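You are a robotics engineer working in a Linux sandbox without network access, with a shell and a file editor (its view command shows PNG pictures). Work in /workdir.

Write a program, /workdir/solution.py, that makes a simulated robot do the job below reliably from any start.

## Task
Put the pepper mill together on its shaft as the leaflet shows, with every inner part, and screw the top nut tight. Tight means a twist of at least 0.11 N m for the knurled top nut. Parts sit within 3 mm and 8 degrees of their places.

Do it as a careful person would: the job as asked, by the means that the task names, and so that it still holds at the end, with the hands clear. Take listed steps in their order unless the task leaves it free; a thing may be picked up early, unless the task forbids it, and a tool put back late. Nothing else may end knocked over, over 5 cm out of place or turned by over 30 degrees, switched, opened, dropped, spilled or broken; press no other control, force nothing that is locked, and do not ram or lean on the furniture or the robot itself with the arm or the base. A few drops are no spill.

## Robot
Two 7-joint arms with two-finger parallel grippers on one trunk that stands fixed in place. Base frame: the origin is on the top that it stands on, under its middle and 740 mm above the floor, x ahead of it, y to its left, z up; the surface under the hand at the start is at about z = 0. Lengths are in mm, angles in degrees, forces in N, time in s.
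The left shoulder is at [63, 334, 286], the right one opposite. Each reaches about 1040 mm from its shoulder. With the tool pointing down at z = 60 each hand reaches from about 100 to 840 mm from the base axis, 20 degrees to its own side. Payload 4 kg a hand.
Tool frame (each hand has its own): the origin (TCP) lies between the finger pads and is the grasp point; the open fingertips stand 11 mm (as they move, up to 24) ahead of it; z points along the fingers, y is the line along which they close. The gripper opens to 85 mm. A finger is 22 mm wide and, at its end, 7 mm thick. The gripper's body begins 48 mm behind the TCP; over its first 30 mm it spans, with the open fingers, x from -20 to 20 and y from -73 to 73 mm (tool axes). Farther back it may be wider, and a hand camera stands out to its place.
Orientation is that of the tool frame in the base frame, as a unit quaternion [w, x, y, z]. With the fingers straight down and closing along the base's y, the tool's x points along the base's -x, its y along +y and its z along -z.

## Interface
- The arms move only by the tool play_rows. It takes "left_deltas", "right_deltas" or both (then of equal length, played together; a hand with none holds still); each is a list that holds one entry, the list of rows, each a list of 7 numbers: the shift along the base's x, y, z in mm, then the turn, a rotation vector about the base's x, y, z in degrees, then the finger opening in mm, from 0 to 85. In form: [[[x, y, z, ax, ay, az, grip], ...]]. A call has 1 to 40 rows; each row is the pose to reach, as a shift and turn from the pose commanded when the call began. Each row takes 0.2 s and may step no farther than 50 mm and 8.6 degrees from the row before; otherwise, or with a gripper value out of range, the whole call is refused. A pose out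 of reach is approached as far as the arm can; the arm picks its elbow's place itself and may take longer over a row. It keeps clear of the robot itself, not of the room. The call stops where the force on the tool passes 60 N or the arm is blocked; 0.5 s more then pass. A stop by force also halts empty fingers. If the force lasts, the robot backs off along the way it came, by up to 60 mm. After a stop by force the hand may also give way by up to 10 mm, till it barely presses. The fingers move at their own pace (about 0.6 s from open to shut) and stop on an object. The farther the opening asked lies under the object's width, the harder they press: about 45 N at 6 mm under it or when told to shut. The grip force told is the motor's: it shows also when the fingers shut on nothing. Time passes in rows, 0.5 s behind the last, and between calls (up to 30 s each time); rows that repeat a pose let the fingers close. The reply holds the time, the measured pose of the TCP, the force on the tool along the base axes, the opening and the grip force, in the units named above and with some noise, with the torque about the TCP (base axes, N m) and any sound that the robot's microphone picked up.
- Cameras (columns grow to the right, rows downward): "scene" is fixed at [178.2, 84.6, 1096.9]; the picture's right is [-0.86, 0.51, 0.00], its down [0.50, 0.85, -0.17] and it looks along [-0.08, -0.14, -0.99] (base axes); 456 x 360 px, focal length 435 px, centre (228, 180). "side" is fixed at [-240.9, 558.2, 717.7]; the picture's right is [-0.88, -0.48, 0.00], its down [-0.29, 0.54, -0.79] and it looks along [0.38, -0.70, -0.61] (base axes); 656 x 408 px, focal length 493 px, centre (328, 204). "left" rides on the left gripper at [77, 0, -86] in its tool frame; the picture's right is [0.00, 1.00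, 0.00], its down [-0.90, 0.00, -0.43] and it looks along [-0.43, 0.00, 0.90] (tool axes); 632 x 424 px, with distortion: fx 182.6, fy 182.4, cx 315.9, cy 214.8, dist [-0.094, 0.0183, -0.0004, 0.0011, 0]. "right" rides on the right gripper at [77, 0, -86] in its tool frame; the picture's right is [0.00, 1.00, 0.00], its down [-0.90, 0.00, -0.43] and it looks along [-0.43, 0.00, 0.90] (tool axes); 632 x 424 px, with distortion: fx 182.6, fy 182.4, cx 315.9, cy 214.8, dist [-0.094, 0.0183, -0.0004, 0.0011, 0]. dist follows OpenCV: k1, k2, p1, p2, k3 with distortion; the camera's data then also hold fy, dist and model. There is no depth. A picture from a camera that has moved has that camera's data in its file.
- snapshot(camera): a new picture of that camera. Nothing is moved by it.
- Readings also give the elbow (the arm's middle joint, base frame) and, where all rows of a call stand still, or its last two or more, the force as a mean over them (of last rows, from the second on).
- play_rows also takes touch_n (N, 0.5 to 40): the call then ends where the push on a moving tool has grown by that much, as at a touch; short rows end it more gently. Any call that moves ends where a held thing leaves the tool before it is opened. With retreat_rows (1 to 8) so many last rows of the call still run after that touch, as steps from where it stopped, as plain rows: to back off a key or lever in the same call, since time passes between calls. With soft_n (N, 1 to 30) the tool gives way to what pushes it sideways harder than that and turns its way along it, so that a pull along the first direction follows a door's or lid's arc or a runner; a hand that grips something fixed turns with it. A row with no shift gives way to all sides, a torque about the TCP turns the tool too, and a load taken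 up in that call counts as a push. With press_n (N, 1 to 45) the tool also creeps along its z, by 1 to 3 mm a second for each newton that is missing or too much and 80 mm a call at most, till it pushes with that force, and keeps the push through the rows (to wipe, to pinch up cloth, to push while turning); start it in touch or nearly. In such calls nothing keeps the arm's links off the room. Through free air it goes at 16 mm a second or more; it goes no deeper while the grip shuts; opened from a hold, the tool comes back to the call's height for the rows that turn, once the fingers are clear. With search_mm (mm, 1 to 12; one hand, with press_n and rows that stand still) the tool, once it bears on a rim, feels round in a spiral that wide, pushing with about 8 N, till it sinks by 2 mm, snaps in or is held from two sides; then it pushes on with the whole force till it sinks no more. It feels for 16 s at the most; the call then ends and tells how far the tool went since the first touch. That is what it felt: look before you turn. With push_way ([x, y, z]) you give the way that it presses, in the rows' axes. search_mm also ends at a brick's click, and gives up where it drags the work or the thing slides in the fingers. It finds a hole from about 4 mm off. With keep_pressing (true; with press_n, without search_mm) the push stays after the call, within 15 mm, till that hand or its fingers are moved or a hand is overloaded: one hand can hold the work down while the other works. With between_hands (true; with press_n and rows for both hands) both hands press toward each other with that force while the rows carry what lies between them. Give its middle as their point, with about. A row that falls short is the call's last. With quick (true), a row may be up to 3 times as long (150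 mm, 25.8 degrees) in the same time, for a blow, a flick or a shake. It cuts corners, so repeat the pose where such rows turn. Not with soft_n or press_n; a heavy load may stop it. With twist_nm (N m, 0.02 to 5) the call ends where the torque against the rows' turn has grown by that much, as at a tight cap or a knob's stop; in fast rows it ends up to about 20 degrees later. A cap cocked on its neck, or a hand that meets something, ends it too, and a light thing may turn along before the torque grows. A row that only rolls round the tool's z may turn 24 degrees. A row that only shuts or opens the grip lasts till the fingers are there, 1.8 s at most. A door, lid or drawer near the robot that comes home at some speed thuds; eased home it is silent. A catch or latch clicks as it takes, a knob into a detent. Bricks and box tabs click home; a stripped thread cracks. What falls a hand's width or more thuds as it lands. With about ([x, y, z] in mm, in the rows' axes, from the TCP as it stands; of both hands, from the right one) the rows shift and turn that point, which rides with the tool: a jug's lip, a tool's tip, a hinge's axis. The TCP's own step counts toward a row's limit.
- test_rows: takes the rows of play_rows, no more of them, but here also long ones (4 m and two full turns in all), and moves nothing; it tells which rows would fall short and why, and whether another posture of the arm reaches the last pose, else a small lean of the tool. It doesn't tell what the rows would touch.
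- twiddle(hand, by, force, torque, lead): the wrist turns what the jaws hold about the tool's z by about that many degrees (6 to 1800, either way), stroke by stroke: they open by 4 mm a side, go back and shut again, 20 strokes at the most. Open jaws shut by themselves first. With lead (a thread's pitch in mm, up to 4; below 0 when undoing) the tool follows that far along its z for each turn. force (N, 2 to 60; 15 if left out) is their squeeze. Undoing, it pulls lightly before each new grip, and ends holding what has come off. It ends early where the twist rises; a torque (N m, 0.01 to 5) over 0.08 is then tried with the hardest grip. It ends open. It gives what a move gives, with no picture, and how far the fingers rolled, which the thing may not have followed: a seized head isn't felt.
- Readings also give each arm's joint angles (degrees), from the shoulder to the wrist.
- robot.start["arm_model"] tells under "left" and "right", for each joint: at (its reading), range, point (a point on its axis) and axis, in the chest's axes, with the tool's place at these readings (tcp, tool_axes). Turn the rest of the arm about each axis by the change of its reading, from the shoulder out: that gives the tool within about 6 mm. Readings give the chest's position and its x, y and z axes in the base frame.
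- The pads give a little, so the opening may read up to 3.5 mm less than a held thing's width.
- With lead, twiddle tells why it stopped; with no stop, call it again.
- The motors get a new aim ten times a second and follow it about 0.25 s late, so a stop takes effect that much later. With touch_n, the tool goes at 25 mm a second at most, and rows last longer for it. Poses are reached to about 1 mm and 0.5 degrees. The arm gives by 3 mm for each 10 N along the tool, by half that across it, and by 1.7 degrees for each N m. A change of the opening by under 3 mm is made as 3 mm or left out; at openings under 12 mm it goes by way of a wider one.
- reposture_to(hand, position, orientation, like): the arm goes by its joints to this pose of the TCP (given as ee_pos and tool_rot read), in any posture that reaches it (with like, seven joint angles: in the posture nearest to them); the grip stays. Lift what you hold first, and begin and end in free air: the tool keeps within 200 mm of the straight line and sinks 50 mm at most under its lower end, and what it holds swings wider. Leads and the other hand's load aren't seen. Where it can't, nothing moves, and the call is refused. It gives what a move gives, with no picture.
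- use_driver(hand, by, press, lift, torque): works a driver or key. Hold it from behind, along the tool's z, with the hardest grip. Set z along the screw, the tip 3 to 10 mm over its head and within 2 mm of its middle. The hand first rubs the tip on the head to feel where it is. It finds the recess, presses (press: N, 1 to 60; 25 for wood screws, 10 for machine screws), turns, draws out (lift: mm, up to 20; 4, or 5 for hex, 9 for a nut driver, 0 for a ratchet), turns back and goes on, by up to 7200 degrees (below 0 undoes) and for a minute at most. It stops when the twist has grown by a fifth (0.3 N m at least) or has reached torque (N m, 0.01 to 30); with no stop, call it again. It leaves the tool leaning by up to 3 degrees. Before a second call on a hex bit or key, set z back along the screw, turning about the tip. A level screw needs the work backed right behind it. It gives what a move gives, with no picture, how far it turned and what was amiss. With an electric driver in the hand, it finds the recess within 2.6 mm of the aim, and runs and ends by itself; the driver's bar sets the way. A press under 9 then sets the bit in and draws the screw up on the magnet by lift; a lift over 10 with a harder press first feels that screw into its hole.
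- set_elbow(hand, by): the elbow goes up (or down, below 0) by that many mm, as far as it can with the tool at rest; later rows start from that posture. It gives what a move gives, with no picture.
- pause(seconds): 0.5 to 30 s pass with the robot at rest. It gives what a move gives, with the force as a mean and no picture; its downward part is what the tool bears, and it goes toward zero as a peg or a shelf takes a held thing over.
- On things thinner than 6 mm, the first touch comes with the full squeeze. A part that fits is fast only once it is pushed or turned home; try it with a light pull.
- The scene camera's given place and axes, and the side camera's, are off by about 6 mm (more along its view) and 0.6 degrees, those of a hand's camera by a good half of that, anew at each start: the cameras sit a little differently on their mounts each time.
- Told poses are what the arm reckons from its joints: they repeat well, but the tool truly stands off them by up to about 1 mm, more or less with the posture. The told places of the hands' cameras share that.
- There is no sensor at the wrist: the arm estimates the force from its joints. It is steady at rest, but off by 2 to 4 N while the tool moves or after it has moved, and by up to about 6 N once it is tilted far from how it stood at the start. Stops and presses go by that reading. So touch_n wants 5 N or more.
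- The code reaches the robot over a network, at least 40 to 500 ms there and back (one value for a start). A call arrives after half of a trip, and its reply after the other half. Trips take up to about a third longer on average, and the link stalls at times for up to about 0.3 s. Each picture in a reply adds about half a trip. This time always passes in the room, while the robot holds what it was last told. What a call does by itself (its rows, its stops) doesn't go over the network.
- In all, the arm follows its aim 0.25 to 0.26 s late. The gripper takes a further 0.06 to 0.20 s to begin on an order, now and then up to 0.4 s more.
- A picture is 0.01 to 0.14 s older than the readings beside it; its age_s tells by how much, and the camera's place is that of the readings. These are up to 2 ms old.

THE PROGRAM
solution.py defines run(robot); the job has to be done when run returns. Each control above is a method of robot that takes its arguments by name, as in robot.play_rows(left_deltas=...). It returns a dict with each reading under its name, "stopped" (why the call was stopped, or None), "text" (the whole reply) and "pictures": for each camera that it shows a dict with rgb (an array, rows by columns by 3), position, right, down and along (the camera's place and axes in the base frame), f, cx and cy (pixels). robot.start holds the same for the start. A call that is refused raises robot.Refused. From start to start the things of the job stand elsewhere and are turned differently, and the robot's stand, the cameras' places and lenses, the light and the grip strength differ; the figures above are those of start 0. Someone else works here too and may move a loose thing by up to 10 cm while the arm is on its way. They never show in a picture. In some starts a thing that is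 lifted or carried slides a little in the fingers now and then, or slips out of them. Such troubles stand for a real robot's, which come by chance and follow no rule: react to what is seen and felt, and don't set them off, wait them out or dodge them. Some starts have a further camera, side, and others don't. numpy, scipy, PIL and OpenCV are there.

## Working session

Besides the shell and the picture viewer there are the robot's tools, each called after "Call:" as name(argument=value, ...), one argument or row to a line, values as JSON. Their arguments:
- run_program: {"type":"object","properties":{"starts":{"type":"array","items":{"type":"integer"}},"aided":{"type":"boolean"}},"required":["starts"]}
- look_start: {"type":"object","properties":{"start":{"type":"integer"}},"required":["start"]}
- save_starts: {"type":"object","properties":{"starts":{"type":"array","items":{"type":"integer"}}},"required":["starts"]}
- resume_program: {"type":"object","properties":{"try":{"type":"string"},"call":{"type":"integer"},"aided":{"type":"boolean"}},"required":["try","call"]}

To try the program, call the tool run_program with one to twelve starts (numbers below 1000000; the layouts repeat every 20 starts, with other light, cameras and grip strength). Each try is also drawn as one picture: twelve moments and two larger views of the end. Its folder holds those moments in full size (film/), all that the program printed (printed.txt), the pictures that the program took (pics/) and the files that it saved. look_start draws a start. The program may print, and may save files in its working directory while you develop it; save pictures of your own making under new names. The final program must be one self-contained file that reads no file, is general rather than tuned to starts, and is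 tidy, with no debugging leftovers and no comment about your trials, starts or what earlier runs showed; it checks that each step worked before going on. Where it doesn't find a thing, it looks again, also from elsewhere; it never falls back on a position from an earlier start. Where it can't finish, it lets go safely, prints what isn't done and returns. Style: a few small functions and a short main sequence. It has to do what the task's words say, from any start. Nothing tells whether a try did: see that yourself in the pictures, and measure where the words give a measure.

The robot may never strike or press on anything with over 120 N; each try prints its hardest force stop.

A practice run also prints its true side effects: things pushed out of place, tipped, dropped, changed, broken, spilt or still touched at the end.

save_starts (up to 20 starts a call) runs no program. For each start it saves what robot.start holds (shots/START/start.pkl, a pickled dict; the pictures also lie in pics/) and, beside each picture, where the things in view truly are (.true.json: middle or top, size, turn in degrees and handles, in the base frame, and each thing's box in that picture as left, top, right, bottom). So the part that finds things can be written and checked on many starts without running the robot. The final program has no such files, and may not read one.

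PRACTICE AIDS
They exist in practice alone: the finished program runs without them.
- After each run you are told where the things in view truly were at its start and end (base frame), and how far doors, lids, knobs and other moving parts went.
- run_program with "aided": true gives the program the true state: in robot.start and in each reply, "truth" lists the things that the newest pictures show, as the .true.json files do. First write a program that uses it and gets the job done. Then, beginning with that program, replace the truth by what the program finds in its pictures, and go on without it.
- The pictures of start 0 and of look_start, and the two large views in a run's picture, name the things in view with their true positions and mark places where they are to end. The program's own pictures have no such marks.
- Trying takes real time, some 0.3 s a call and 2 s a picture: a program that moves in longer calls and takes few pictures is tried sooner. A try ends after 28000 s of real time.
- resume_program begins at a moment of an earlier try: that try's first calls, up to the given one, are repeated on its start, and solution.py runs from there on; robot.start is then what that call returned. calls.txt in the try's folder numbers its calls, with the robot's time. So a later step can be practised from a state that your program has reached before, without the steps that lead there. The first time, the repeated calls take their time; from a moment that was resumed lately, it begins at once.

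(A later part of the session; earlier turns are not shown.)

```bash
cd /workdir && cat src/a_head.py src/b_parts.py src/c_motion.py
```

```text
"""Puts the pepper mill together on its shaft and screws the top nut tight.

Lengths are in mm and angles in degrees, in the robot's base frame.
"""
from collections import Counter, namedtuple
from contextlib import suppress
from functools import lru_cache
from itertools import product

import cv2
import numpy as np
from scipy.optimize import least_squares, linear_sum_assignment
from scipy.spatial import ConvexHull
from scipy.spatial.transform import Rotation, Slerp

UP = np.array([0.0, 0.0, 1.0])
FLAT = np.array([1.0, 1.0, 0.0])
YAWS = np.arange(0.0, 360.0, 15.0)
CAMERA = np.array([77.0, 0.0, -86.0])
TRAVEL_Z = 215.0
SHAFT_TOP = 159.0
SQUARE_TOP = 138.0
LOWEST_OVER_SHAFT = 114.0
STROKE = 150
BORDER = 510.0
GRAIN = 3.0
EASY = 35.0
FAIR, GOOD, SURE = 0.3, 1.0, 1.7
GRID_STEP = 3.0
GRID = np.stack(np.meshgrid(np.arange(-450, 600, GRID_STEP), np.arange(-540, 541, GRID_STEP), 0.0, indexing="ij"), -1)[:, :, 0]


class Trouble(Exception):
    """A step did not work."""


class Refusal(Trouble):
    """The robot would not do a call."""


def attempt(step, *arguments):
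    """Takes a step; returns whether it worked, and tells of its trouble if not."""
    try:
        step(*arguments)
    except Trouble as trouble:
        print(f"Trouble: {trouble}")
        return False
    return True


# ---------------------------------------------------------------- the parts

# Warmth, greenness and brightness of each finish, as logarithms against the table's: facing sideways, then up.
WALNUT, MAPLE, NYLON, BLACK, BRASS, STEEL, KNURL, IRON, WIRE, HOLE, CAVITY = range(11)
FINISHES = np.float32([
    [[0.72, -0.08, -0.80], [0.78, -0.07, -0.32]],
    [[0.64, 0.01, 0.00], [0.71, 0.02, 0.50]],
    [[0.42, -0.03, 0.15], [0.48, -0.03, 0.65]],
    [[0.15, -0.02, -0.70], [0.39, -0.04, -0.42]],
    [[0.95, 0.13, -0.35], [1.08, 0.13, 0.22]],
    [[0.16, -0.01, -0.25], [0.45, -0.03, 0.35]],
    [[0.16, -0.01, -0.25], [0.45, -0.03, 0.35]],
    [[0.18, -0.03, -0.42], [0.39, -0.04, 0.10]],
    [[0.33, -0.02, 0.00], [0.35, -0.02, 0.10]],
    [[0.40, -0.03, -0.45], [0.40, -0.03, -0.45]],
    [[1.08, -0.04, -1.40], [1.08, -0.04, -1.40]]])
SPREAD = np.float32([0.13, 0.04, 0.3])
EVENNESS = np.float32([0.6, 1, 1, 1, 0.25, 1, 1, 1, 1, 0.5, 0.5])


class Place(namedtuple("Place", "origin turn")):
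    """A frame: the middle of a part's bottom with z along its axis, or a tool's."""

    def __matmul__(self, inner):
        return Place(self.at(inner.origin), self.turn * inner.turn)

    def at(self, points):
        return self.origin + self.turn.apply(points)

    def inverse(self):
        return Place(-self.turn.inv().apply(self.origin), self.turn.inv())

    def shifted(self, shift):
        return Place(self.origin + shift, self.turn)

    @property
    def axis(self):
        return self.turn.apply(UP)

    @property
    def tilt(self):
        return np.degrees(np.arccos(np.clip(self.axis[2], -1, 1)))

    @property
    def heading(self):
        return np.degrees(np.arctan2(self.axis[1], self.axis[0]))


Band = namedtuple("Band", "width low high endwise", defaults=[False])


class Part:
    """A turned part.

    Its seat is the height of its bottom in the mill. Its bands are where it can be gripped: the usual one (width, from, to)
    and, for when that is hard to get at, its waist or its two ends.
    The corners of its outline are (radius, height), with a third number where the finish changes.
    It can lie at the given tilts, and a reversible one is the same either way up. It may stand proud of its seat when it
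    is let go; press is the finger opening and the force with which it is then pushed home.
    """

    def __init__(self, name, seat, band, outline, lying=(90,), reversible=False, square=False, proud=4, press=None, waist=None):
        self.name, self.seat, self.lying = name, seat, lying
        self.reversible, self.square, self.proud, self.press = reversible, square, proud, press
        self.corners = np.array([corner[:2] for corner in outline], float)
        self.sides = np.roll(self.corners, -1, 0) - self.corners
        self.finishes = np.array([[c[2] for c in outline[:k + 1] if len(c) > 2][-1] for k in range(len(outline))])
        self.width, (self.radius, self.height) = band[0], self.corners.max(0)
        self.bands = [Band(*band), Band(*waist or (self.height, self.height / 2, self.height / 2, True))][:2 if seat else 1]
        self.shoulder = max((z for r, z in self.corners if r > self.width / 2 + 2), default=-np.inf)
        self.tipping = np.degrees(np.arctan2(self.corners[1, 0], self.height / 2))
        self.cylinders = [(self.radius, 0.0, self.height)] if seat else [(self.radius, 0.0, 18.0), (4.0, 18.0, self.height)]
        self.spheres = np.array([(point.real, point.imag, z, GRAIN) for radius, low, high in self.cylinders
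                                 for z in np.linspace(low + GRAIN, high - GRAIN, int((high - low) / 35) + 2)
                                 for rim in [np.exp(2j * np.pi * np.linspace(0, 1, int(radius / 2.5), False))]
                                 for point in np.r_[0, (radius - GRAIN) * rim]])

    def resting(self, xy, tilt=0.0, heading=0.0):
        """The place of the part on the table with its middle over xy and its top tilted toward heading."""
        turn = Rotation.from_euler("ZY", [heading, tilt], degrees=True)
        height = (self.corners @ [abs(np.sin(np.radians(tilt))), -np.cos(np.radians(tilt))]).max()
        return Place(np.r_[xy[:2], height] - turn.apply(UP) * FLAT * self.height / 2, turn)

    def middle(self, place):
        return place.at(self.height / 2 * UP)


FOOT, CONE, RING, SPRING, BODY, COLLAR, BUSH, DISC, HEAD, COLLET, NUT = PARTS = [
    Part("foot", 0, (6, 112, 134), lying=(100,), outline=[
        (0, 0, WALNUT), (27, 0), (27, 14), (25.5, 18), (17.5, 18), (17.5, 10, STEEL),
        (3.4, 10), (3.4, 138), (2.8, 159), (0, 159)]),
    Part("grinding cone", 10, (22, 1.5, 7), lying=(90, 109), square=True, outline=[
        (4, 0, IRON), (11, 0), (10, 8), (8, 16), (4, 16, HOLE)]),
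    Part("grinding ring", 10, (33, 7, 18), reversible=True, outline=[
        (12.5, 0, STEEL), (16.5, 0), (16.5, 18), (12, 18, HOLE)]),
    Part("spring", 26, (13, 7, 18), reversible=True, outline=[
        (4.5, 0, WIRE), (6.5, 0), (6.5, 18), (4.5, 18, HOLE)]),
    Part("body", 18, (33, 79, 92), lying=(92,), press=(22, 15), waist=(44, 44, 56), outline=[
        (17, 0, WALNUT), (26, 0), (26, 10), (20, 50), (24, 76), (16.5, 76), (16.5, 92), (13, 92, CAVITY), (13, 20), (17, 20)]),
    Part("collar", 94, (51, 1.5, 10), reversible=True, proud=15, press=(39, 15), outline=[
        (17, 0, MAPLE), (25.5, 0), (25.5, 10), (17, 10)]),
    Part("guide bush", 101.5, (32, 10, 17), lying=(68, 90), proud=8, press=(14, 45), outline=[
        (5, 0, NYLON), (12.5, 0), (12.5, 8.5), (16, 8.5), (16, 17), (4.5, 17, HOLE)]),
    Part("drive disc", 118, (30, 1.5, 9), square=True, proud=10, press=(14, 15), outline=[
        (4, 0, BLACK), (15, 0), (15, 9), (4, 9, HOLE)]),
    Part("head", 104, (52, 10, 24), lying=(90, 130), proud=8, press=(14, 15), outline=[
        (17.5, 0, WALNUT), (23, 0), (23, 6), (26, 19), (22, 32), (12, 39), (4.5, 40), (4.5, 26, CAVITY), (17.5, 26)]),
    Part("collet", 144, (21, 1.5, 8), press=(12, 15), outline=[
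        (4.6, 0, BRASS), (11, 0), (10.7, 5), (9.1, 8), (3.5, 8)]),
    Part("top nut", 152, (21, 2, 10), lying=(90, 122, 149), proud=9, press=(0, 0), outline=[
        (3, 0, KNURL), (8, 0), (10.5, 1.3), (10.5, 12.2, STEEL), (8.7, 15.1), (4.5, 17.6), (0, 18), (0, 12, HOLE), (3, 12)]),
]


# ---------------------------------------------------------------- geometry and clearance

# The robot's post as upright cylinders (x, y, radius, bottom, top): its base, its plate and its leaning pole.
POST = [(0, 0, 52, 0, 38), (0, 0, 36, 0, 80), (-75, 0, 32, 78, 118), (-35, 0, 30, 78, 100), (30, 0, 29, 78, 100),
        (60, 13, 18, 78, 100), (60, -13, 18, 78, 100),
        *((0.265 * (50 - z), 0, 26 + z / 25, z, z + 80) for z in range(90, 900, 80))]


def attitude(yaw, lean=0.0):
    """The tool pointing down, turned by yaw; with a lean above 0 its camera is on the upper side."""
    angles = np.stack(np.broadcast_arrays(yaw, np.add(lean, 180.0)), axis=-1)
    return Rotation.from_euler("ZY", angles, degrees=True)


def clockwise(angle):
    """A roll of the tool about its own axis, the way a nut is screwed on."""
    return Rotation.from_euler("z", angle, degrees=True)


def fingertip(opening):
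    """How far the fingertips stand ahead of the TCP."""
    return 24.0 - 0.9 * (57.0 - np.sqrt(57.0 ** 2 - (opening / 2 - 4.7) ** 2))


def hand_spheres(opening):
    """Spheres (x, y, z, radius; tool frame) that cover the gripper, its cameras and the wrist."""
    y, tip = opening / 2, fingertip(opening)
    half = [(x, y + 3.5, tip - back, 3.5) for x in (-7.5, 0, 7.5) for back in (3.5, 12)]
    half += [(x, *rest) for x in (-6, 6) for rest in (
        (y + 6, tip - 24, 6), (y + 15, tip - 42, 13), (0.6 * y + 30, tip - 62, 13), (0.3 * y + 47, tip - 86, 13))]
    half += [(0, 20, -68, 20), (56, 24, -155, 27), (-44, 6, -94, 17), (80, 4, -95, 22)]
    axis = [(0, 0, z, r) for z, r in ((-112, 40), (-150, 42), (-190, 46), (-230, 48), (-270, 48))]
    return np.array(half + [(x, -y, z, r) for x, y, z, r in half] + axis)


def cylinder_gaps(points, cylinders):
    """Distances from points to the nearest of some upright cylinders (x, y, radius, bottom, top)."""
    x, y, radius, bottom, top = np.array(cylinders, np.float32).T
    p = points[..., None].astype(np.float32)
    out = np.hypot(p[..., 0, :] - x, p[..., 1, :] - y) - radius
    up = np.maximum(bottom - p[..., 2, :], p[..., 2, :] - top)
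    return (np.hypot(np.maximum(out, 0), np.maximum(up, 0)) + np.minimum(np.maximum(out, up), 0)).min(-1)


def spheres_over(cylinders):
    """Spheres (x, y, z, radius) that cover upright cylinders."""
    return np.array([(x, y, z, 1.1 * r + 1) for x, y, r, low, high in cylinders
                     for z in np.linspace(low, high, 2 * int((high - low) / r / 0.8) + 3)[1::2]]).reshape(-1, 4)


def room_gaps(points, leaflet):
    """Distances from points to the leaflet (the place of its front edge), the wall behind it and the neighbours' work."""
    x, y, z = np.moveaxis(points, -1, 0)
    neighbours = np.maximum(BORDER - np.abs(y), z - np.where(np.abs(y) > 560, 280, 115))
    if leaflet is None:
        return np.min([neighbours, z - 270, 510 - x], axis=0)
    back, side, _ = np.moveaxis((points - leaflet.origin) @ leaflet.turn.as_matrix(), -1, 0)
    wedge = np.max([0.5 * z - 0.866 * back, np.abs(side) - 210, z - 270], axis=0) - 3
    wall = abs(leaflet.origin[0]) + 210 - np.sign(leaflet.origin[0]) * x
    return np.min([neighbours, wedge, wall], axis=0)


class Chain:
    """An arm's kinematics, for many postures at once."""

    def __init__(self, model, chest):
        self.at, self.range = np.array(model["at"]), np.array(model["range"])
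        self.axis = np.array(model["axis"]) / np.linalg.norm(model["axis"], axis=1)[:, None]
        self.point, self.tcp = np.add(model["point"], chest), np.add(model["tcp"], chest)
        self.tool = Rotation.from_matrix(np.transpose(model["tool_axes"])).as_matrix()
        self.base = (*self.point[0, :2], 48, 0, 335)
        self.column = [self.base, (*self.point[0, :2], 71, 70, 700)]

    def forward(self, q):
        """TCPs, tool axes, joint points and joint axes of the postures q."""
        turn, shift, points, axes = np.tile(np.eye(3), (len(q), 1, 1)), 0.0, [], []
        for i in range(7):
            points.append(turn @ self.point[i] + shift)
            axes.append(turn @ self.axis[i])
            turn = turn @ Rotation.from_rotvec(np.outer(q[:, i] - self.at[i], self.axis[i]), degrees=True).as_matrix()
            shift = points[-1] - turn @ self.point[i]
        return turn @ self.tcp + shift, turn @ self.tool, np.stack(points, 1), np.stack(axes, 1)

    def solve(self, tcp, axes, q=None):
        """Postures with the elbow up (or near q) for these poses, and which of them get there."""
        fresh = q is None
        if fresh:
            x, y, _ = (tcp - 309 * axes[:, :, 2] - self.point[0]).T
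            q = np.tile([0.0, 25, 0, 110, 0, 45, 0], (len(axes), 1))
            q[:, 0] = np.degrees(np.arctan2(y, x)) * self.axis[0, 2]
        for _ in range(30 if fresh else 8):
            at, tool, points, joints = self.forward(q)
            miss = np.c_[(tcp - at) / 200, Rotation.from_matrix(axes @ tool.transpose(0, 2, 1)).as_rotvec()]
            jacobian = np.concatenate([np.cross(joints, at[:, None] - points) / 200, joints], 2)
            weighted = jacobian * np.array([1, 1, 0.05, 1, 1, 1, 3])[:, None]
            square = weighted.transpose(0, 2, 1) @ jacobian + 1e-3 * np.eye(6)
            step = np.degrees(weighted @ np.linalg.solve(square, miss[..., None]))[..., 0]
            q = q + step / np.maximum(1, np.abs(step).max(1) / 25)[:, None]
            q[:, 6] = (q[:, 6] + 180) % 360 - 180
            flip = fresh & (np.abs(q[:, 4]) > 50) & (np.maximum(np.abs(q[:, 4]), 65) + np.abs(q[:, 6]) > 225)
            q[flip, 4:] = q[flip, 4:] * [1, -1, 1] - np.sign(q[flip, 4:]) * [180, 0, 180]
            q[:, :6] = np.clip(q[:, :6], self.range[:6, 0] + 3, self.range[:6, 1] - 3)
        return q, (np.linalg.norm(miss, axis=1) < 0.005) & (np.abs(q[:, 6]) < 160)

    def spheres(self, q, hand):
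        """Centres and radii of spheres that cover the hand, the forearm and the upper arm."""
        tcp, tool, points, _ = self.forward(q)
        links = [points[:, a] + k * (points[:, b] - points[:, a])
                 for a, b, ks in ((5, 3, np.arange(0, 1, 0.2)), (3, 1, np.arange(0, 0.9, 0.12))) for k in ks]
        centres = np.concatenate([tcp[:, None] + hand[:, :3] @ tool.transpose(0, 2, 1), np.stack(links, 1)], 1)
        return centres, np.r_[hand[:, 3], np.full(len(links), 52.0)]


# ---------------------------------------------------------------- an arm

# A way is a path of the TCP at one turn, with the postures along it. A load is a part, its place in the tool's
# frame, its width between the pads, the tilt at which it is to be set down (None if it is to go on the shaft), how
# much is wrong with holding it so, and the parts that ride on it.
Way = namedtuple("Way", "score arm postures path turn")
Load = namedtuple("Load", "part place width goal flaw riders", defaults=[None, 0.0, ()])


def shape_of(opening, load=None):
    """Spheres that cover a hand and what it holds."""
    if load is None:
        return hand_spheres(opening)
    spheres = np.vstack([load.part.spheres, *(rider.spheres + [0, 0, rider.seat, 0] for rider in load.riders)])
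    return np.vstack([hand_spheres(opening), np.c_[load.place.at(spheres[:, :3]), spheres[:, 3]]])


DETOURS = np.array([(r * np.cos(a), r * np.sin(a), 0) for r in (50, 90, 150, 240) for a in np.radians(YAWS[::2])])


class Arm:
    """One arm with its gripper and camera."""

    def __init__(self, cell, name):
        self.cell, self.name, self.side = cell, name, 1 if name == "left" else -1
        self.chain = Chain(cell.state["arm_model"][name], cell.state["chest position"])
        self.rest = self.chain.solve(np.array([[110.0, 630 * self.side, 420]]), attitude([90 * self.side]).as_matrix())[0][0]
        self.opening, self.load, self.mount = 85.0, None, np.zeros(6)
        self.waiting, self.parked, self.came = self.rest, False, None

    def read(self, what):
        return np.array(self.cell.state[f"{self.name}_{what}"], float)

    @property
    def joints(self):
        return self.read("joint angles")

    @property
    def tcp(self):
        return self.read("ee_pos")

    @property
    def turn(self):
        return Rotation.from_quat(np.roll(self.read("tool_rot"), -1))

    @property
    def tool(self):
        return Place(self.tcp, self.turn)

    @property
    def held(self):
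        """The place of the load."""
        return self.tool @ self.load.place

    @property
    def other(self):
        return self.cell.arms[self is self.cell.arms[0]]

    def cylinders(self, q):
        """Upright cylinders that cover the arm in a posture, with the room that the robot keeps around its base."""
        centres, radii = self.chain.spheres(q[None], hand_spheres(self.opening))
        links = [(x, y, 0.9 * r, z - 0.7 * r, z + 0.7 * r) for (x, y, z), r in zip(centres[0], radii) if r > 12]
        return self.chain.column + links

    def clearance(self, q, shape, obstacles):
        """The least gap, for each posture, between the arm and all around it; only a load may touch the table."""
        centres, radii = self.chain.spheres(q, shape)
        table = centres[..., 2] + np.where((centres[..., 2] > radii) | (radii == GRAIN), 14, 0)
        gaps = np.min([cylinder_gaps(centres, obstacles), room_gaps(centres, self.cell.leaflet), table], axis=0)
        own = cylinder_gaps(centres[:, :len(shape)], self.chain.column)
        return np.minimum((gaps - radii).min(1), (own - shape[:, 3]).min(1))

    def ways(self, paths, turns, shape, skip=(), cost=0.0, start=None):
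        """Those tool paths (candidates, waypoints, 3) that the arm can follow at their turns, the best first.

        After troubles the order is shaken, so that a way that fails is not taken again and again.
        """
        obstacles = self.cell.obstacles(skip) + self.other.cylinders(self.other.waiting)
        alive, axes, gap = np.arange(len(paths)), turns.as_matrix(), np.full(len(paths), np.inf)
        postures, q = np.zeros((*paths.shape[:2], 7)), None
        for k in range(paths.shape[1]):
            q, reached = self.chain.solve(paths[alive, k], axes[alive], q)
            postures[alive, k], gap[alive] = q, np.minimum(gap[alive], self.clearance(q, shape, obstacles))
            keep = reached & (gap[alive] > 0) & (k == 0 or np.abs(q - postures[alive, k - 1]).max(1) < 45)
            alive, q = alive[keep], q[keep]
            if not len(alive):
                return []
        strain = np.maximum(np.abs(q[:, [3, 5, 6]]) - [135, 100, 130], 0).sum(1) + np.maximum(30 - q[:, 3], 0)
        effort = 0.025 * np.abs(postures[alive, 0] - (self.joints if start is None else start)).max(1) + 4 * (q[:, 5] < 10)
        chance = min(self.cell.troubles, 6) * self.cell.random.uniform(-1, 1, len(q))
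        score = (cost + 150 / (np.abs(gap) + 1))[alive] + 0.3 * strain + effort + chance
        return [Way(score[i], self, postures[alive[i]], paths[alive[i]], turns[int(alive[i])]) for i in np.argsort(score)]

    def play(self, poses, **options):
        """Follows the poses (TCP, turn, opening); returns why the arm was stopped, or None."""
        for first in range(0, len(poses), 40):
            rows = [[*map(float, tcp - self.tcp), *map(float, (turn * self.turn.inv()).as_rotvec(degrees=True)), float(opening)]
                    for tcp, turn, opening in poses[first:first + 40]]
            self.opening = rows[-1][6]
            stopped = self.cell.call("play_rows", **{f"{self.name}_deltas": [rows]}, **options)
            if stopped:
                return stopped

    def reach(self, points=None, turn=None, opening=None, step=30.0, spin=7.0, hold=1, **options):
        """Goes in straight lines through points, turning on the first; returns why it was stopped, or None."""
        points = np.vstack([self.tcp, self.tcp if points is None else points])
        swing = np.zeros(3) if turn is None else (turn * self.turn.inv()).as_rotvec()
        counts = np.linalg.norm(np.diff(points, axis=0), axis=1) // step + 1
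        counts[0] = max(counts[0], np.degrees(np.linalg.norm(swing)) // spin + 1)
        tcps = [tcp for a, b, count in zip(points, points[1:], counts) for tcp in np.linspace(a, b, int(count) + 1)[1:]]
        opening = self.opening if opening is None else opening
        return self.play([(tcp, Rotation.from_rotvec(min(k / counts[0], 1) * swing) * self.turn, opening)
                          for k, tcp in enumerate(tcps + hold * tcps[-1:], 1)], **options)

    def move(self, *pose, **options):
        """Like reach, where nothing should be in the way."""
        stopped = self.reach(*pose, **options)
        if stopped:
            raise Trouble(stopped)

    def settle(self, tcp, turn):
        """Moves to a pose nearby and trims what is left of the error."""
        for _ in range(4):
            self.move(tcp, turn, step=15.0, hold=2)
            if np.linalg.norm(self.tcp - tcp) < 0.4:
                return

    def straight(self, start, goal, load):
        """Whether a load can go in a straight line from the posture start to the posture goal, with the other arm parked."""
        q = np.linspace(start, goal, 40)
        tcps, tools, _, _ = self.chain.forward(q[[0, -1]])
        axes = Slerp([0, 39], Rotation.from_matrix(tools))(np.arange(40)).as_matrix()
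        for _ in range(2):
            q, reached = self.chain.solve(np.linspace(*tcps, 40), axes, q)
        obstacles = self.cell.obstacles(self.cell.group(load.part, load.place)) + self.other.cylinders(self.other.rest)
        gaps, line = self.clearance(q, shape_of(load.width, load), obstacles), np.linspace(*tcps, 40)
        need = np.min([gaps[k] - 2 + 0.15 * np.linalg.norm(line - line[k], axis=1) for k in (0, -1)], axis=0).clip(5, 18)
        return reached.all() and np.abs(np.diff(q, axis=0)).max() < 15 and np.abs(q[:, 5]).min() > 10 and (gaps > need).all()

    def route(self, start, goal, shape, other):
        """Postures that lead clear of everything from start to goal, with the other arm in the posture other; or None."""
        ends, obstacles = np.array([start, goal]), self.cell.obstacles() + self.other.cylinders(other)
        slack, levels = self.clearance(ends, shape, obstacles) - 2, self.chain.forward(ends)[0][:, 2]

        def free(a, b):
            path = np.linspace(a, b, int(np.abs(b - a).max() / 2.5) + 2)
            heights = self.chain.forward(path)[0][:, 2]
            if heights.min() < levels.min() - 15 or heights.max() > max(levels.max() + 100, 600):
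                return False
            need = np.minimum(20, (slack + 0.5 * np.abs(path[:, None] - ends).max(2)).min(1))
            return (self.clearance(path, shape, obstacles) >= need).all()

        if free(*ends):
            return ends
        random = self.cell.random
        for spread in (0.2, 0.4, 0.6, 0.8, 1.0, 1.0):
            vias = start + random.uniform(-0.2, 1.2, (60, 1)).clip(0, 1) * (goal - start)
            vias += spread * (random.normal(size=(60, 7)) * [30, 20, 8, 20, 15, 25, 40] + [0, -20, 0, 20, 0, 0, 0])
            vias = np.clip(vias, self.chain.range[:, 0] + 5, self.chain.range[:, 1] - 5)
            vias = vias[self.clearance(vias, shape, obstacles) > 25]
            routes = [np.array([start, a, b, goal]) for a, b in product(
                [via for via in vias if free(start, via)], [via for via in vias if free(via, goal)])]
            for route in sorted(routes, key=lambda route: np.linalg.norm(np.diff(route, axis=0), axis=1).sum())[:40]:
                if free(*route[1:3]):
                    return route

    def trace(self, route, opening):
        """Leads the tool along the path that it takes when the joints follow a route."""
        tcps, tools, _, _ = self.chain.forward(np.vstack([np.linspace(a, b, 300) for a, b in zip(route, route[1:])]))
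        turns = Rotation.from_matrix(tools)
        effort = np.cumsum(np.r_[0, np.maximum(np.linalg.norm(np.diff(tcps, axis=0), axis=1) / 36,
                                               (turns[1:] * turns[:-1].inv()).magnitude() / np.radians(6.5))])
        picks = np.searchsorted(effort, np.linspace(0, effort[-1], int(effort[-1]) + 2)[1:] - 1e-9)
        self.play([(tcps[i], turns[int(i)], opening) for i in [*picks, picks[-1], picks[-1]]])

    def reposture(self, goal):
        """Goes by the joints to a posture nearby; returns whether the robot found a way."""
        tcp, tool, _, _ = self.chain.forward(goal[None])
        with suppress(Refusal):
            self.cell.call("reposture_to", hand=self.name, position=tcp[0].tolist(), like=goal.tolist(),
                           orientation=np.roll(Rotation.from_matrix(tool[0]).as_quat(), 1).tolist())
            return True

    def hop(self, route, opening):
        """Follows a route by the joints."""
        self.reach(opening=opening)
        for a, b in zip(route, route[1:]):
            for posture in np.linspace(a, b, int(np.abs(b - a).max() / 60) + 2)[1:]:
                if not self.reposture(posture):
                    self.trace([self.joints, posture], opening)

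    def travel(self, goal, opening):
        """Takes the arm to the posture goal; by its joints if the wrist has to straighten or the tool gets stuck on the way."""
        self.parked = False
        for stuck in (False, True):
            route = self.route(self.joints, goal, shape_of(max(opening, self.opening), self.load), self.other.joints)
            if route is None:
                break
            bent = route[:, 5].min() > 10 or route[:, 5].max() < -10
            (self.trace if bent and not stuck else self.hop)(route, opening)
            if np.linalg.norm(self.tcp - self.chain.forward(goal[None])[0]) < 40:
                if np.abs(self.joints - goal)[[1, 3, 4, 5, 6]].max() > 15:
                    self.reposture(goal)
                return
        raise Trouble(f"the {self.name} arm found no way through")

    def park(self):
        """Takes the arm out to its own side."""
        if not self.parked:
            self.withdraw()
            self.travel(self.rest, self.opening)
            self.parked = True

    def low_course(self, way, lowest):
        """How far back up its way a load is lifted, and the two points through which it then goes to a new way; or None.

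        It keeps as low as it can for as long as it can, and may join the way as far down as the waypoint lowest.
        """
        courses, shape = [], shape_of(self.load.width, self.load)
        obstacles = self.cell.obstacles() + self.other.cylinders(self.other.rest)
        for level in (3, 2, 1, 0):
            first, last, goal = self.way_out(level)[-1], way.path[min(level, lowest)], way.postures[min(level, lowest)]
            start = self.chain.solve(first[None], self.turn.as_matrix()[None], self.joints[None])[0][0]
            vias = np.vstack([last, np.r_[last[:2], first[2]] + DETOURS])
            postures, reached = self.chain.solve(vias, way.turn.as_matrix()[None], np.tile(goal, (len(vias), 1)))
            free = reached & (self.clearance(postures, shape, obstacles) > 18) & (self.cell.inland(vias) > 60)
            free[0] = True
            risks = sum(np.hypot(*(vias - end)[:, :2].T) * np.maximum((vias[:, 2] + end[2]) / 2 - self.tcp[2] - 30, 10)
                        for end in (first, last))
            courses += [(risks[k], level, [vias[k], vias[k], last], [start, postures[k], goal]) for k in np.flatnonzero(free)]
        for _, level, points, (start, via, goal) in sorted(courses, key=lambda course: course[0]):
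            if self.straight(start, via, self.load) and self.straight(via, goal, self.load):
                return level, points

    def go(self, way, opening, lowest=0):
        """Takes the arm to a way, with the other one parked; empty fingers open to opening."""
        if course := self.load and self.came and self.low_course(way, lowest):
            self.withdraw(course[0])
            self.came = way, opening
            return self.move(course[1], way.turn)
        self.withdraw()
        self.other.park()
        self.travel(way.postures[0], self.opening if self.load else opening)
        self.came = way, opening

    def let_go(self):
        """Opens the fingers as far as there is room for on the way by which they came."""
        self.load = None
        self.move(opening=self.came[1], hold=3)

    def way_out(self, level):
        """The points from the TCP back up the way by which the hand came, as far as the waypoint level."""
        path = self.came[0].path[::-1]
        aside = self.tcp - [np.interp(self.tcp[2], path[:, 2], column) for column in path.T]
        above = (path[:, 2] > self.tcp[2] + 3) & (np.arange(len(path))[::-1] >= level)
        return np.vstack([self.tcp, path[above] + aside * FLAT])

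    def withdraw(self, level=0):
        if self.came:
            if not self.load and self.opening < self.came[1]:
                self.let_go()
            points = self.way_out(level)[1:]
            stopped, self.came = len(points) and self.reach(points), None
            if stopped:
                raise Trouble(stopped)

    def look(self):
        return self.cell.look(self.name, self.mount)
```

```bash
cd /workdir && cat src/d_cell.py src/f_plans.py
```

```text
# ---------------------------------------------------------------- the cell

class Cell:
    """The robot and what it knows of the table.

    The stack is the foot with the parts on its shaft; seated is the last of them that is known to be in its place.
    Fallen parts may lie any way up, and shifted ones were brought into the open. Trail is the last known place of a
    part that went missing, and jaws is the line along which the fingers stood when they last worked at the mill.
    """

    def __init__(self, robot):
        self.robot, self.state = robot, dict(robot.start)
        self.leaflet, self.edges, self.clutter = None, None, []
        self.places, self.stack, self.seated, self.jaws = {}, [FOOT], FOOT, np.zeros(3)
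        self.surveyed = self.tight = False
        self.fallen, self.shifted, self.trail = set(), set(), FOOT.resting([200.0, 0.0])
        self.troubles, self.vain_searches, self.random = 0, 0, np.random.default_rng(0)
        self.arms = [Arm(self, "left"), Arm(self, "right")]

    def call(self, control, **arguments):
        """Works a control of the robot and checks that no load was lost; returns why it was stopped, or None."""
        try:
            reply = getattr(self.robot, control)(**arguments)
        except self.robot.Refused as refusal:
            raise Refusal(f"{control} was refused: {refusal}") from refusal
        self.state.update(reply)
        stopped, arm = reply.get("stopped"), self.carrier
        if arm and arm.read("grip_width") < arm.load.width - 4.5:
            part, self.trail, arm.load = arm.load.part, arm.held, None
            raise Trouble(f"the {part.name} slipped out of the fingers")
        if arm and stopped and "left the tool" in stopped:
            raise Trouble(stopped)
        return stopped or next((line for line in reply["text"].splitlines() if "out of reach" in line), None)

    def look(self, camera, mount=np.zeros(6)):
        self.call("snapshot", camera=camera)
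        blockers = [spheres_over(POST + [arm.chain.base for arm in self.arms])]
        for arm in self.arms:
            centres, radii = arm.chain.spheres(arm.joints[None], hand_spheres(arm.read("grip_width")))
            blockers.append(np.c_[centres[0] + arm.tcp - arm.chain.forward(arm.joints[None])[0], radii])
        return View(self.state["pictures"][camera], np.vstack(blockers), mount)

    @property
    def carrier(self):
        """The arm that holds a part, or None."""
        return next((arm for arm in self.arms if arm.load), None)

    @property
    def carried(self):
        return self.group(self.carrier.load.part, self.carrier.held) if self.carrier else {}

    @property
    def missing(self):
        return [part for part in PARTS if part not in [*self.places, *self.carried, *self.stack[1:]]]

    @property
    def toppled(self):
        """Whether the mill has fallen over with its body on, so that no hand can set it up again."""
        return BODY in self.stack and FOOT in self.places and self.places[FOOT].tilt > 1

    @property
    def hopeless(self):
        return self.toppled or self.vain_searches >= 3

    @property
    def mill(self):
        return self.places[FOOT].origin

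    def group(self, part, place):
        """A part at a place; the foot comes with all that is on its shaft."""
        return {each: Place(place.at(each.seat * UP), place.turn) for each in self.stack} if part is FOOT else {part: place}

    def put(self, part, place):
        self.places.update(self.group(part, place))

    def forget(self, part):
        self.trail = self.places[part]
        for each in self.group(part, self.places[part]):
            del self.places[each]

    def stack_up(self, part):
        self.stack.append(part)
        self.put(FOOT, self.places[FOOT])

    def unstack(self):
        self.forget(self.stack.pop())

    def inland(self, points):
        """How far points lie inside the edges of the table."""
        return -(points[..., :2] @ self.edges[:, :2].T + self.edges[:, 2]).max(-1)

    def obstacles(self, skip=()):
        """Upright cylinders that cover the camera post, the clutter and the parts."""
        cylinders = POST + self.clutter
        for part, place in self.places.items():
            for radius, low, high in () if part in skip else part.cylinders:
                cuts = np.linspace(low, high, 2 + int(place.tilt > 1) * int((high - low) / 25))
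                for a, b in zip(place.at(np.outer(cuts[:-1], UP)), place.at(np.outer(cuts[1:], UP))):
                    rim = radius * np.sin(np.radians(place.tilt))
                    cylinders.append((*(a + b)[:2] / 2, np.hypot(radius, np.hypot(*(a - b)[:2]) / 2),
                                      min(a[2], b[2]) - rim, max(a[2], b[2]) + rim))
        return cylinders


# ---------------------------------------------------------------- planning grips

# A grip is a way to a part, the load that it then is, and the way to where it is set down if it is not to be fitted.
Grip = namedtuple("Grip", "way load onward", defaults=[None])


@lru_cache(None)
def hold(part, tilt=0, lean=0, goal=None, band=0):
    """The load with the band well between the pads, the fingers off the table, and little to fall when set down at goal."""
    width, low, high, endwise = part.bands[band]
    turn, tip = attitude(0, lean).inv() * part.resting([0, 0], tilt, 90 * endwise).turn, fingertip(width) * UP
    across, deep = (grid.ravel() for grid in np.meshgrid(np.arange(-12.0, 13), np.arange(-6.0, 26, 0.25)))
    axis = turn.apply(UP)
    origins = tip + np.c_[across, 0 * across, -deep] - axis * (low + high) / 2

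    def over_table(pose):
        up = attitude(0, lean + pose - tilt).inv().apply(UP)
        return part.resting([0, 0], pose).origin[2] + (tip - origins) @ up - 11 * abs(up[0])

    line = origins[:, None] + np.outer(np.linspace(low, high, 15), axis) - tip
    cover = np.minimum(11 - np.abs(line[..., 0]), -line[..., 2]).clip(0, 3).mean(1)
    flaws = 5 * (3 - cover) + 0.7 * np.maximum(-over_table(goal or 0), 0) + 0.005 * (across ** 2 + deep ** 2)
    flaws += 99 * (over_table(tilt) < (0.99 if tilt or lean else low - 0.01))
    lowest = (tip - origins) @ axis - 11 * abs(axis[0]) - 35 * max(axis[2], 0)
    flaws += 99 * (abs(axis[2]) > 0.7 if band else lowest < part.shoulder + 2)
    best = flaws.argmin()
    return Load(part, Place(origins[best], turn), width, goal, flaws[best]) if flaws[best] < 15 else None


def tool_paths(places, load, slant=False):
    """Ways of the tool from above to where its load is at these places, and the tool's turns."""
    tools = [place @ load.place.inverse() for place in places]
    tcps, turns = np.array([tool.origin for tool in tools]), Rotation.concatenate([tool.turn for tool in tools])
    back = -turns.apply(UP) if slant else UP
    near = [tcps + distance * back for distance in (70, 40, 18, 0)]
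    top = near[0] * FLAT + np.outer(np.maximum(TRAVEL_Z, tcps[:, 2] + 125), UP)
    return np.stack([top, (top + near[0]) / 2, *near], 1), turns


def sweeping(ways, sweep):
    """Those of an arm's ways to one point at whose end the wrist has room to turn clockwise by sweep."""
    rolls = np.array([way.arm.side * way.postures[-1][6] for way in ways])
    roomy = rolls[[way.score < 40 for way in ways]]
    return [way for way, first in zip(ways, rolls)
            if all((np.abs(roomy - first - k) < 9).any() for k in range(0, sweep + 1, 15))]


def grips(cell, part, place, arms, lean=0, side=1, goal=None, band=0, cramped=False):
    """The grips on a part with this lean, the best first.

    Side tells which way its top points, and goal at what tilt it is to end. Of a cramped part, which may be in touch
    with something, only the hand has to keep clear.
    """
    tilt = round(place.tilt)
    load = hold(part, side * tilt, lean, goal and side * goal, band)
    if load is None or part.bands[band].endwise and (tilt % 180 == 0 or goal != tilt):
        return []
    hand = hand_spheres(load.width)
    hand = hand[hand[:, 2] < -55]
    if (cylinder_gaps(load.place.inverse().at(hand[:, :3]), [(0, 0, *c) for c in part.cylinders]) < hand[:, 3] - 4).any():
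        return []
    skews = YAWS if tilt % 180 == 0 else np.arange(-24, 25, 12) if goal == tilt else np.zeros(1)
    pivot = np.mean(part.bands[band][1:3]) * UP
    places = [part.resting([0, 0], side * tilt, place.heading + 90 - 90 * side + skew) for skew in skews]
    paths, turns = tool_paths([each.shifted((place.at(pivot) - each.at(pivot)) * FLAT) for each in places], load, slant=True)
    cost = load.flaw + 0.2 * abs(lean) + 3 * (lean < 0) + 0.6 * np.abs(skews) * bool(tilt % 180)
    cost += 0.2 * (goal or 0) * (goal != tilt and tilt < 120) + cell.random.uniform(0, max(2 * cell.troubles - 4, 0))
    shape = shape_of(load.width + 16, None if cramped else load)
    found = [arm.ways(paths, turns, shape, cell.group(part, place), cost) for arm in arms]
    if part is NUT and goal is None:
        found = [sweeping(ways, 90) for ways in found]
    return sorted((Grip(way, load) for ways in found for way in ways), key=lambda grip: grip.way.score)


def fitting_ways(arm, load, mill, sweep=0):
    """The ways down the shaft, from where the camera sees the mill, on which the wrist can turn clockwise by sweep."""
    turns = attitude(YAWS)
    over = mill - turns.apply(load.place.origin)
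    low = over + load.part.seat * UP
    low[:, 2] = np.maximum(low[:, 2], LOWEST_OVER_SHAFT)
    top = over + SHAFT_TOP * UP
    paths = np.stack([top + 35 * UP - turns.apply([30, 0, 0]), top + 25 * UP, top, low], 1)
    return sweeping(arm.ways(paths, turns, shape_of(load.part.width + 12, load), PARTS), sweep)


def fitters(cell, mill):
    """The arms that can fit parts to a mill standing there."""
    return [arm for arm in cell.arms if all(fitting_ways(arm, hold(part), mill, STROKE) for part in (BODY, COLLAR))]


def rim_grips(cell, mill, skip):
    """The grips on the rim of the foot, with the hand's camera above or below, the best first."""
    found = []
    for short, lean, cost in ((9.0, 64, 0), (-11.0, -46, 15)):
        load = Load(FOOT, Place(np.array([short, 0, 23]), attitude(0, lean)).inverse(), 2 * FOOT.radius, 0, 0, cell.stack[1:])
        paths, turns = tool_paths([FOOT.resting(mill, 0, yaw) for yaw in YAWS], load, slant=True)
        found += [Grip(way, load) for arm in cell.arms for way in arm.ways(paths, turns, shape_of(74), skip, cost)]
    return sorted(found, key=lambda grip: grip.way.score)


def plan_tightening(cell, mill):
    """A way for one hand to the rim of the foot, and one for the other hand to the nut; or None."""
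    for way, _, _ in rim_grips(cell, mill, PARTS):
        way.arm.waiting = way.postures[-1]
        turning = fitting_ways(way.arm.other, hold(NUT), mill, 270)
        way.arm.waiting = way.arm.rest
        if turning:
            return way, turning[0]


def workable(cell, mill):
    return bool(fitters(cell, mill) and plan_tightening(cell, mill))


def free_spots(cell, part):
    """Places in the open where a part can stand and be worked with, the handiest first."""
    spots = np.array([(x, y, 0.0) for x, y in product(np.arange(110, 341, 15), np.arange(-240, 241, 15))])
    obstacles = cell.obstacles(cell.stack if part is FOOT else [part])
    room = np.min([cylinder_gaps(spots + z * UP, obstacles) for z in (5, 85)], axis=0) - part.radius
    room = np.minimum(room, np.minimum(room_gaps(spots, cell.leaflet), cell.inland(spots)) - 60 - part.radius)
    chance = 10 * cell.troubles * cell.random.random(len(spots))
    order = np.argsort(np.hypot(spots[:, 0] - 240, spots[:, 1]) - 3 * np.minimum(room, 55) + chance)
    chosen = []
    for spot in spots[order][room[order] > 18]:
        if len(chosen) < 12 and all(np.linalg.norm(spot - other) > 40 for other in chosen):
            chosen.append(spot)
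    if part is FOOT:
        return sorted((spot for spot in chosen if workable(cell, spot)), key=lambda spot: -len(fitters(cell, spot)))
    arms = FOOT in cell.places and fitters(cell, cell.mill) or cell.arms
    return [spot for spot in chosen if any(grip.way.score < EASY - 5 for grip in grips(cell, part, part.resting(spot), arms))]


def shifting_grips(cell, part, place, choices):
    """The best grips of each choice (lean, side, goal, band, cramped), the best first."""
    places = [place, place @ Place(part.height * UP, attitude(0))] if part.reversible and place.tilt > 1 else [place]
    found = [grip for choice, each in product(choices, places) for grip in grips(cell, part, each, cell.arms, *choice)[:2]]
    return sorted(found, key=lambda grip: grip.way.score)


def turning_grips(cell, part, place):
    """The grips that turn a fallen part so far that it settles upright, or at least on its side if it is upside down."""
    tilt, choices = round(place.tilt), []
    for side, lean in product((1, -1), (0, 15, 30, 50, 60, -15, -30, -40) if tilt else ()):
        goal = max(0, tilt - (lean + 40 if side > 0 else 60 - lean))
        if goal <= (90 if tilt > 120 else 0.73 * part.tipping):
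            choices += [(lean, side, goal, band) for band in range(len(part.bands))]
    return [grip for grip in shifting_grips(cell, part, place, choices) if grip.way.score < 1.4 * EASY]


def putting_way(arm, load, start, spots):
    """A way from the posture start to set the load down at a spot where it can be turned further if need be; or None."""
    cell, part, shape, ways = arm.cell, load.part, shape_of(load.width + 16, load), []
    upright = abs(load.goal) < part.tipping
    crosswise = 8 * np.abs(np.cos(np.radians(YAWS))) * (not upright)
    for spot in spots:
        paths, turns = tool_paths([part.resting(spot, load.goal, yaw).shifted(12 * UP) for yaw in YAWS], load)
        found = arm.ways(paths, turns, shape, cell.group(part, load.place), crosswise, start)
        ways += [way for way in found[:3] if way.score < EASY]
    for way in sorted(ways, key=lambda way: not arm.straight(start, way.postures[0], load)):
        if upright or turning_grips(cell, part, (Place(way.path[-1], way.turn) @ load.place).shifted(-12 * UP)):
            if arm.route(start, way.postures[0], shape, arm.other.rest) is not None:
                return way


def grips_to_shift(cell, part, place):
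    """Grips that bring a part away, the best kind first."""
    tilt = round(place.tilt)
    if part is FOOT and BODY in cell.stack and not tilt:
        yield from rim_grips(cell, place.origin, cell.stack)
        return
    yield from turning_grips(cell, part, place)
    leans, sides, bands = (0, 15, -15, 30, -30, 45, -45, 60, 70), (1, -1) if tilt % 180 else [1], range(len(part.bands))
    for cramped in (False, True):
        yield from shifting_grips(cell, part, place, product(leans, sides, [tilt], bands, [cramped]))


def plan_shift(cell, part):
    """A grip with which a part can be brought into the open, and if possible turned toward upright; or None."""
    spots = free_spots(cell, part)
    for grip in grips_to_shift(cell, part, cell.places[part]):
        if onward := putting_way(grip.way.arm, grip.load, grip.way.postures[0], spots):
            return grip._replace(onward=onward)
```

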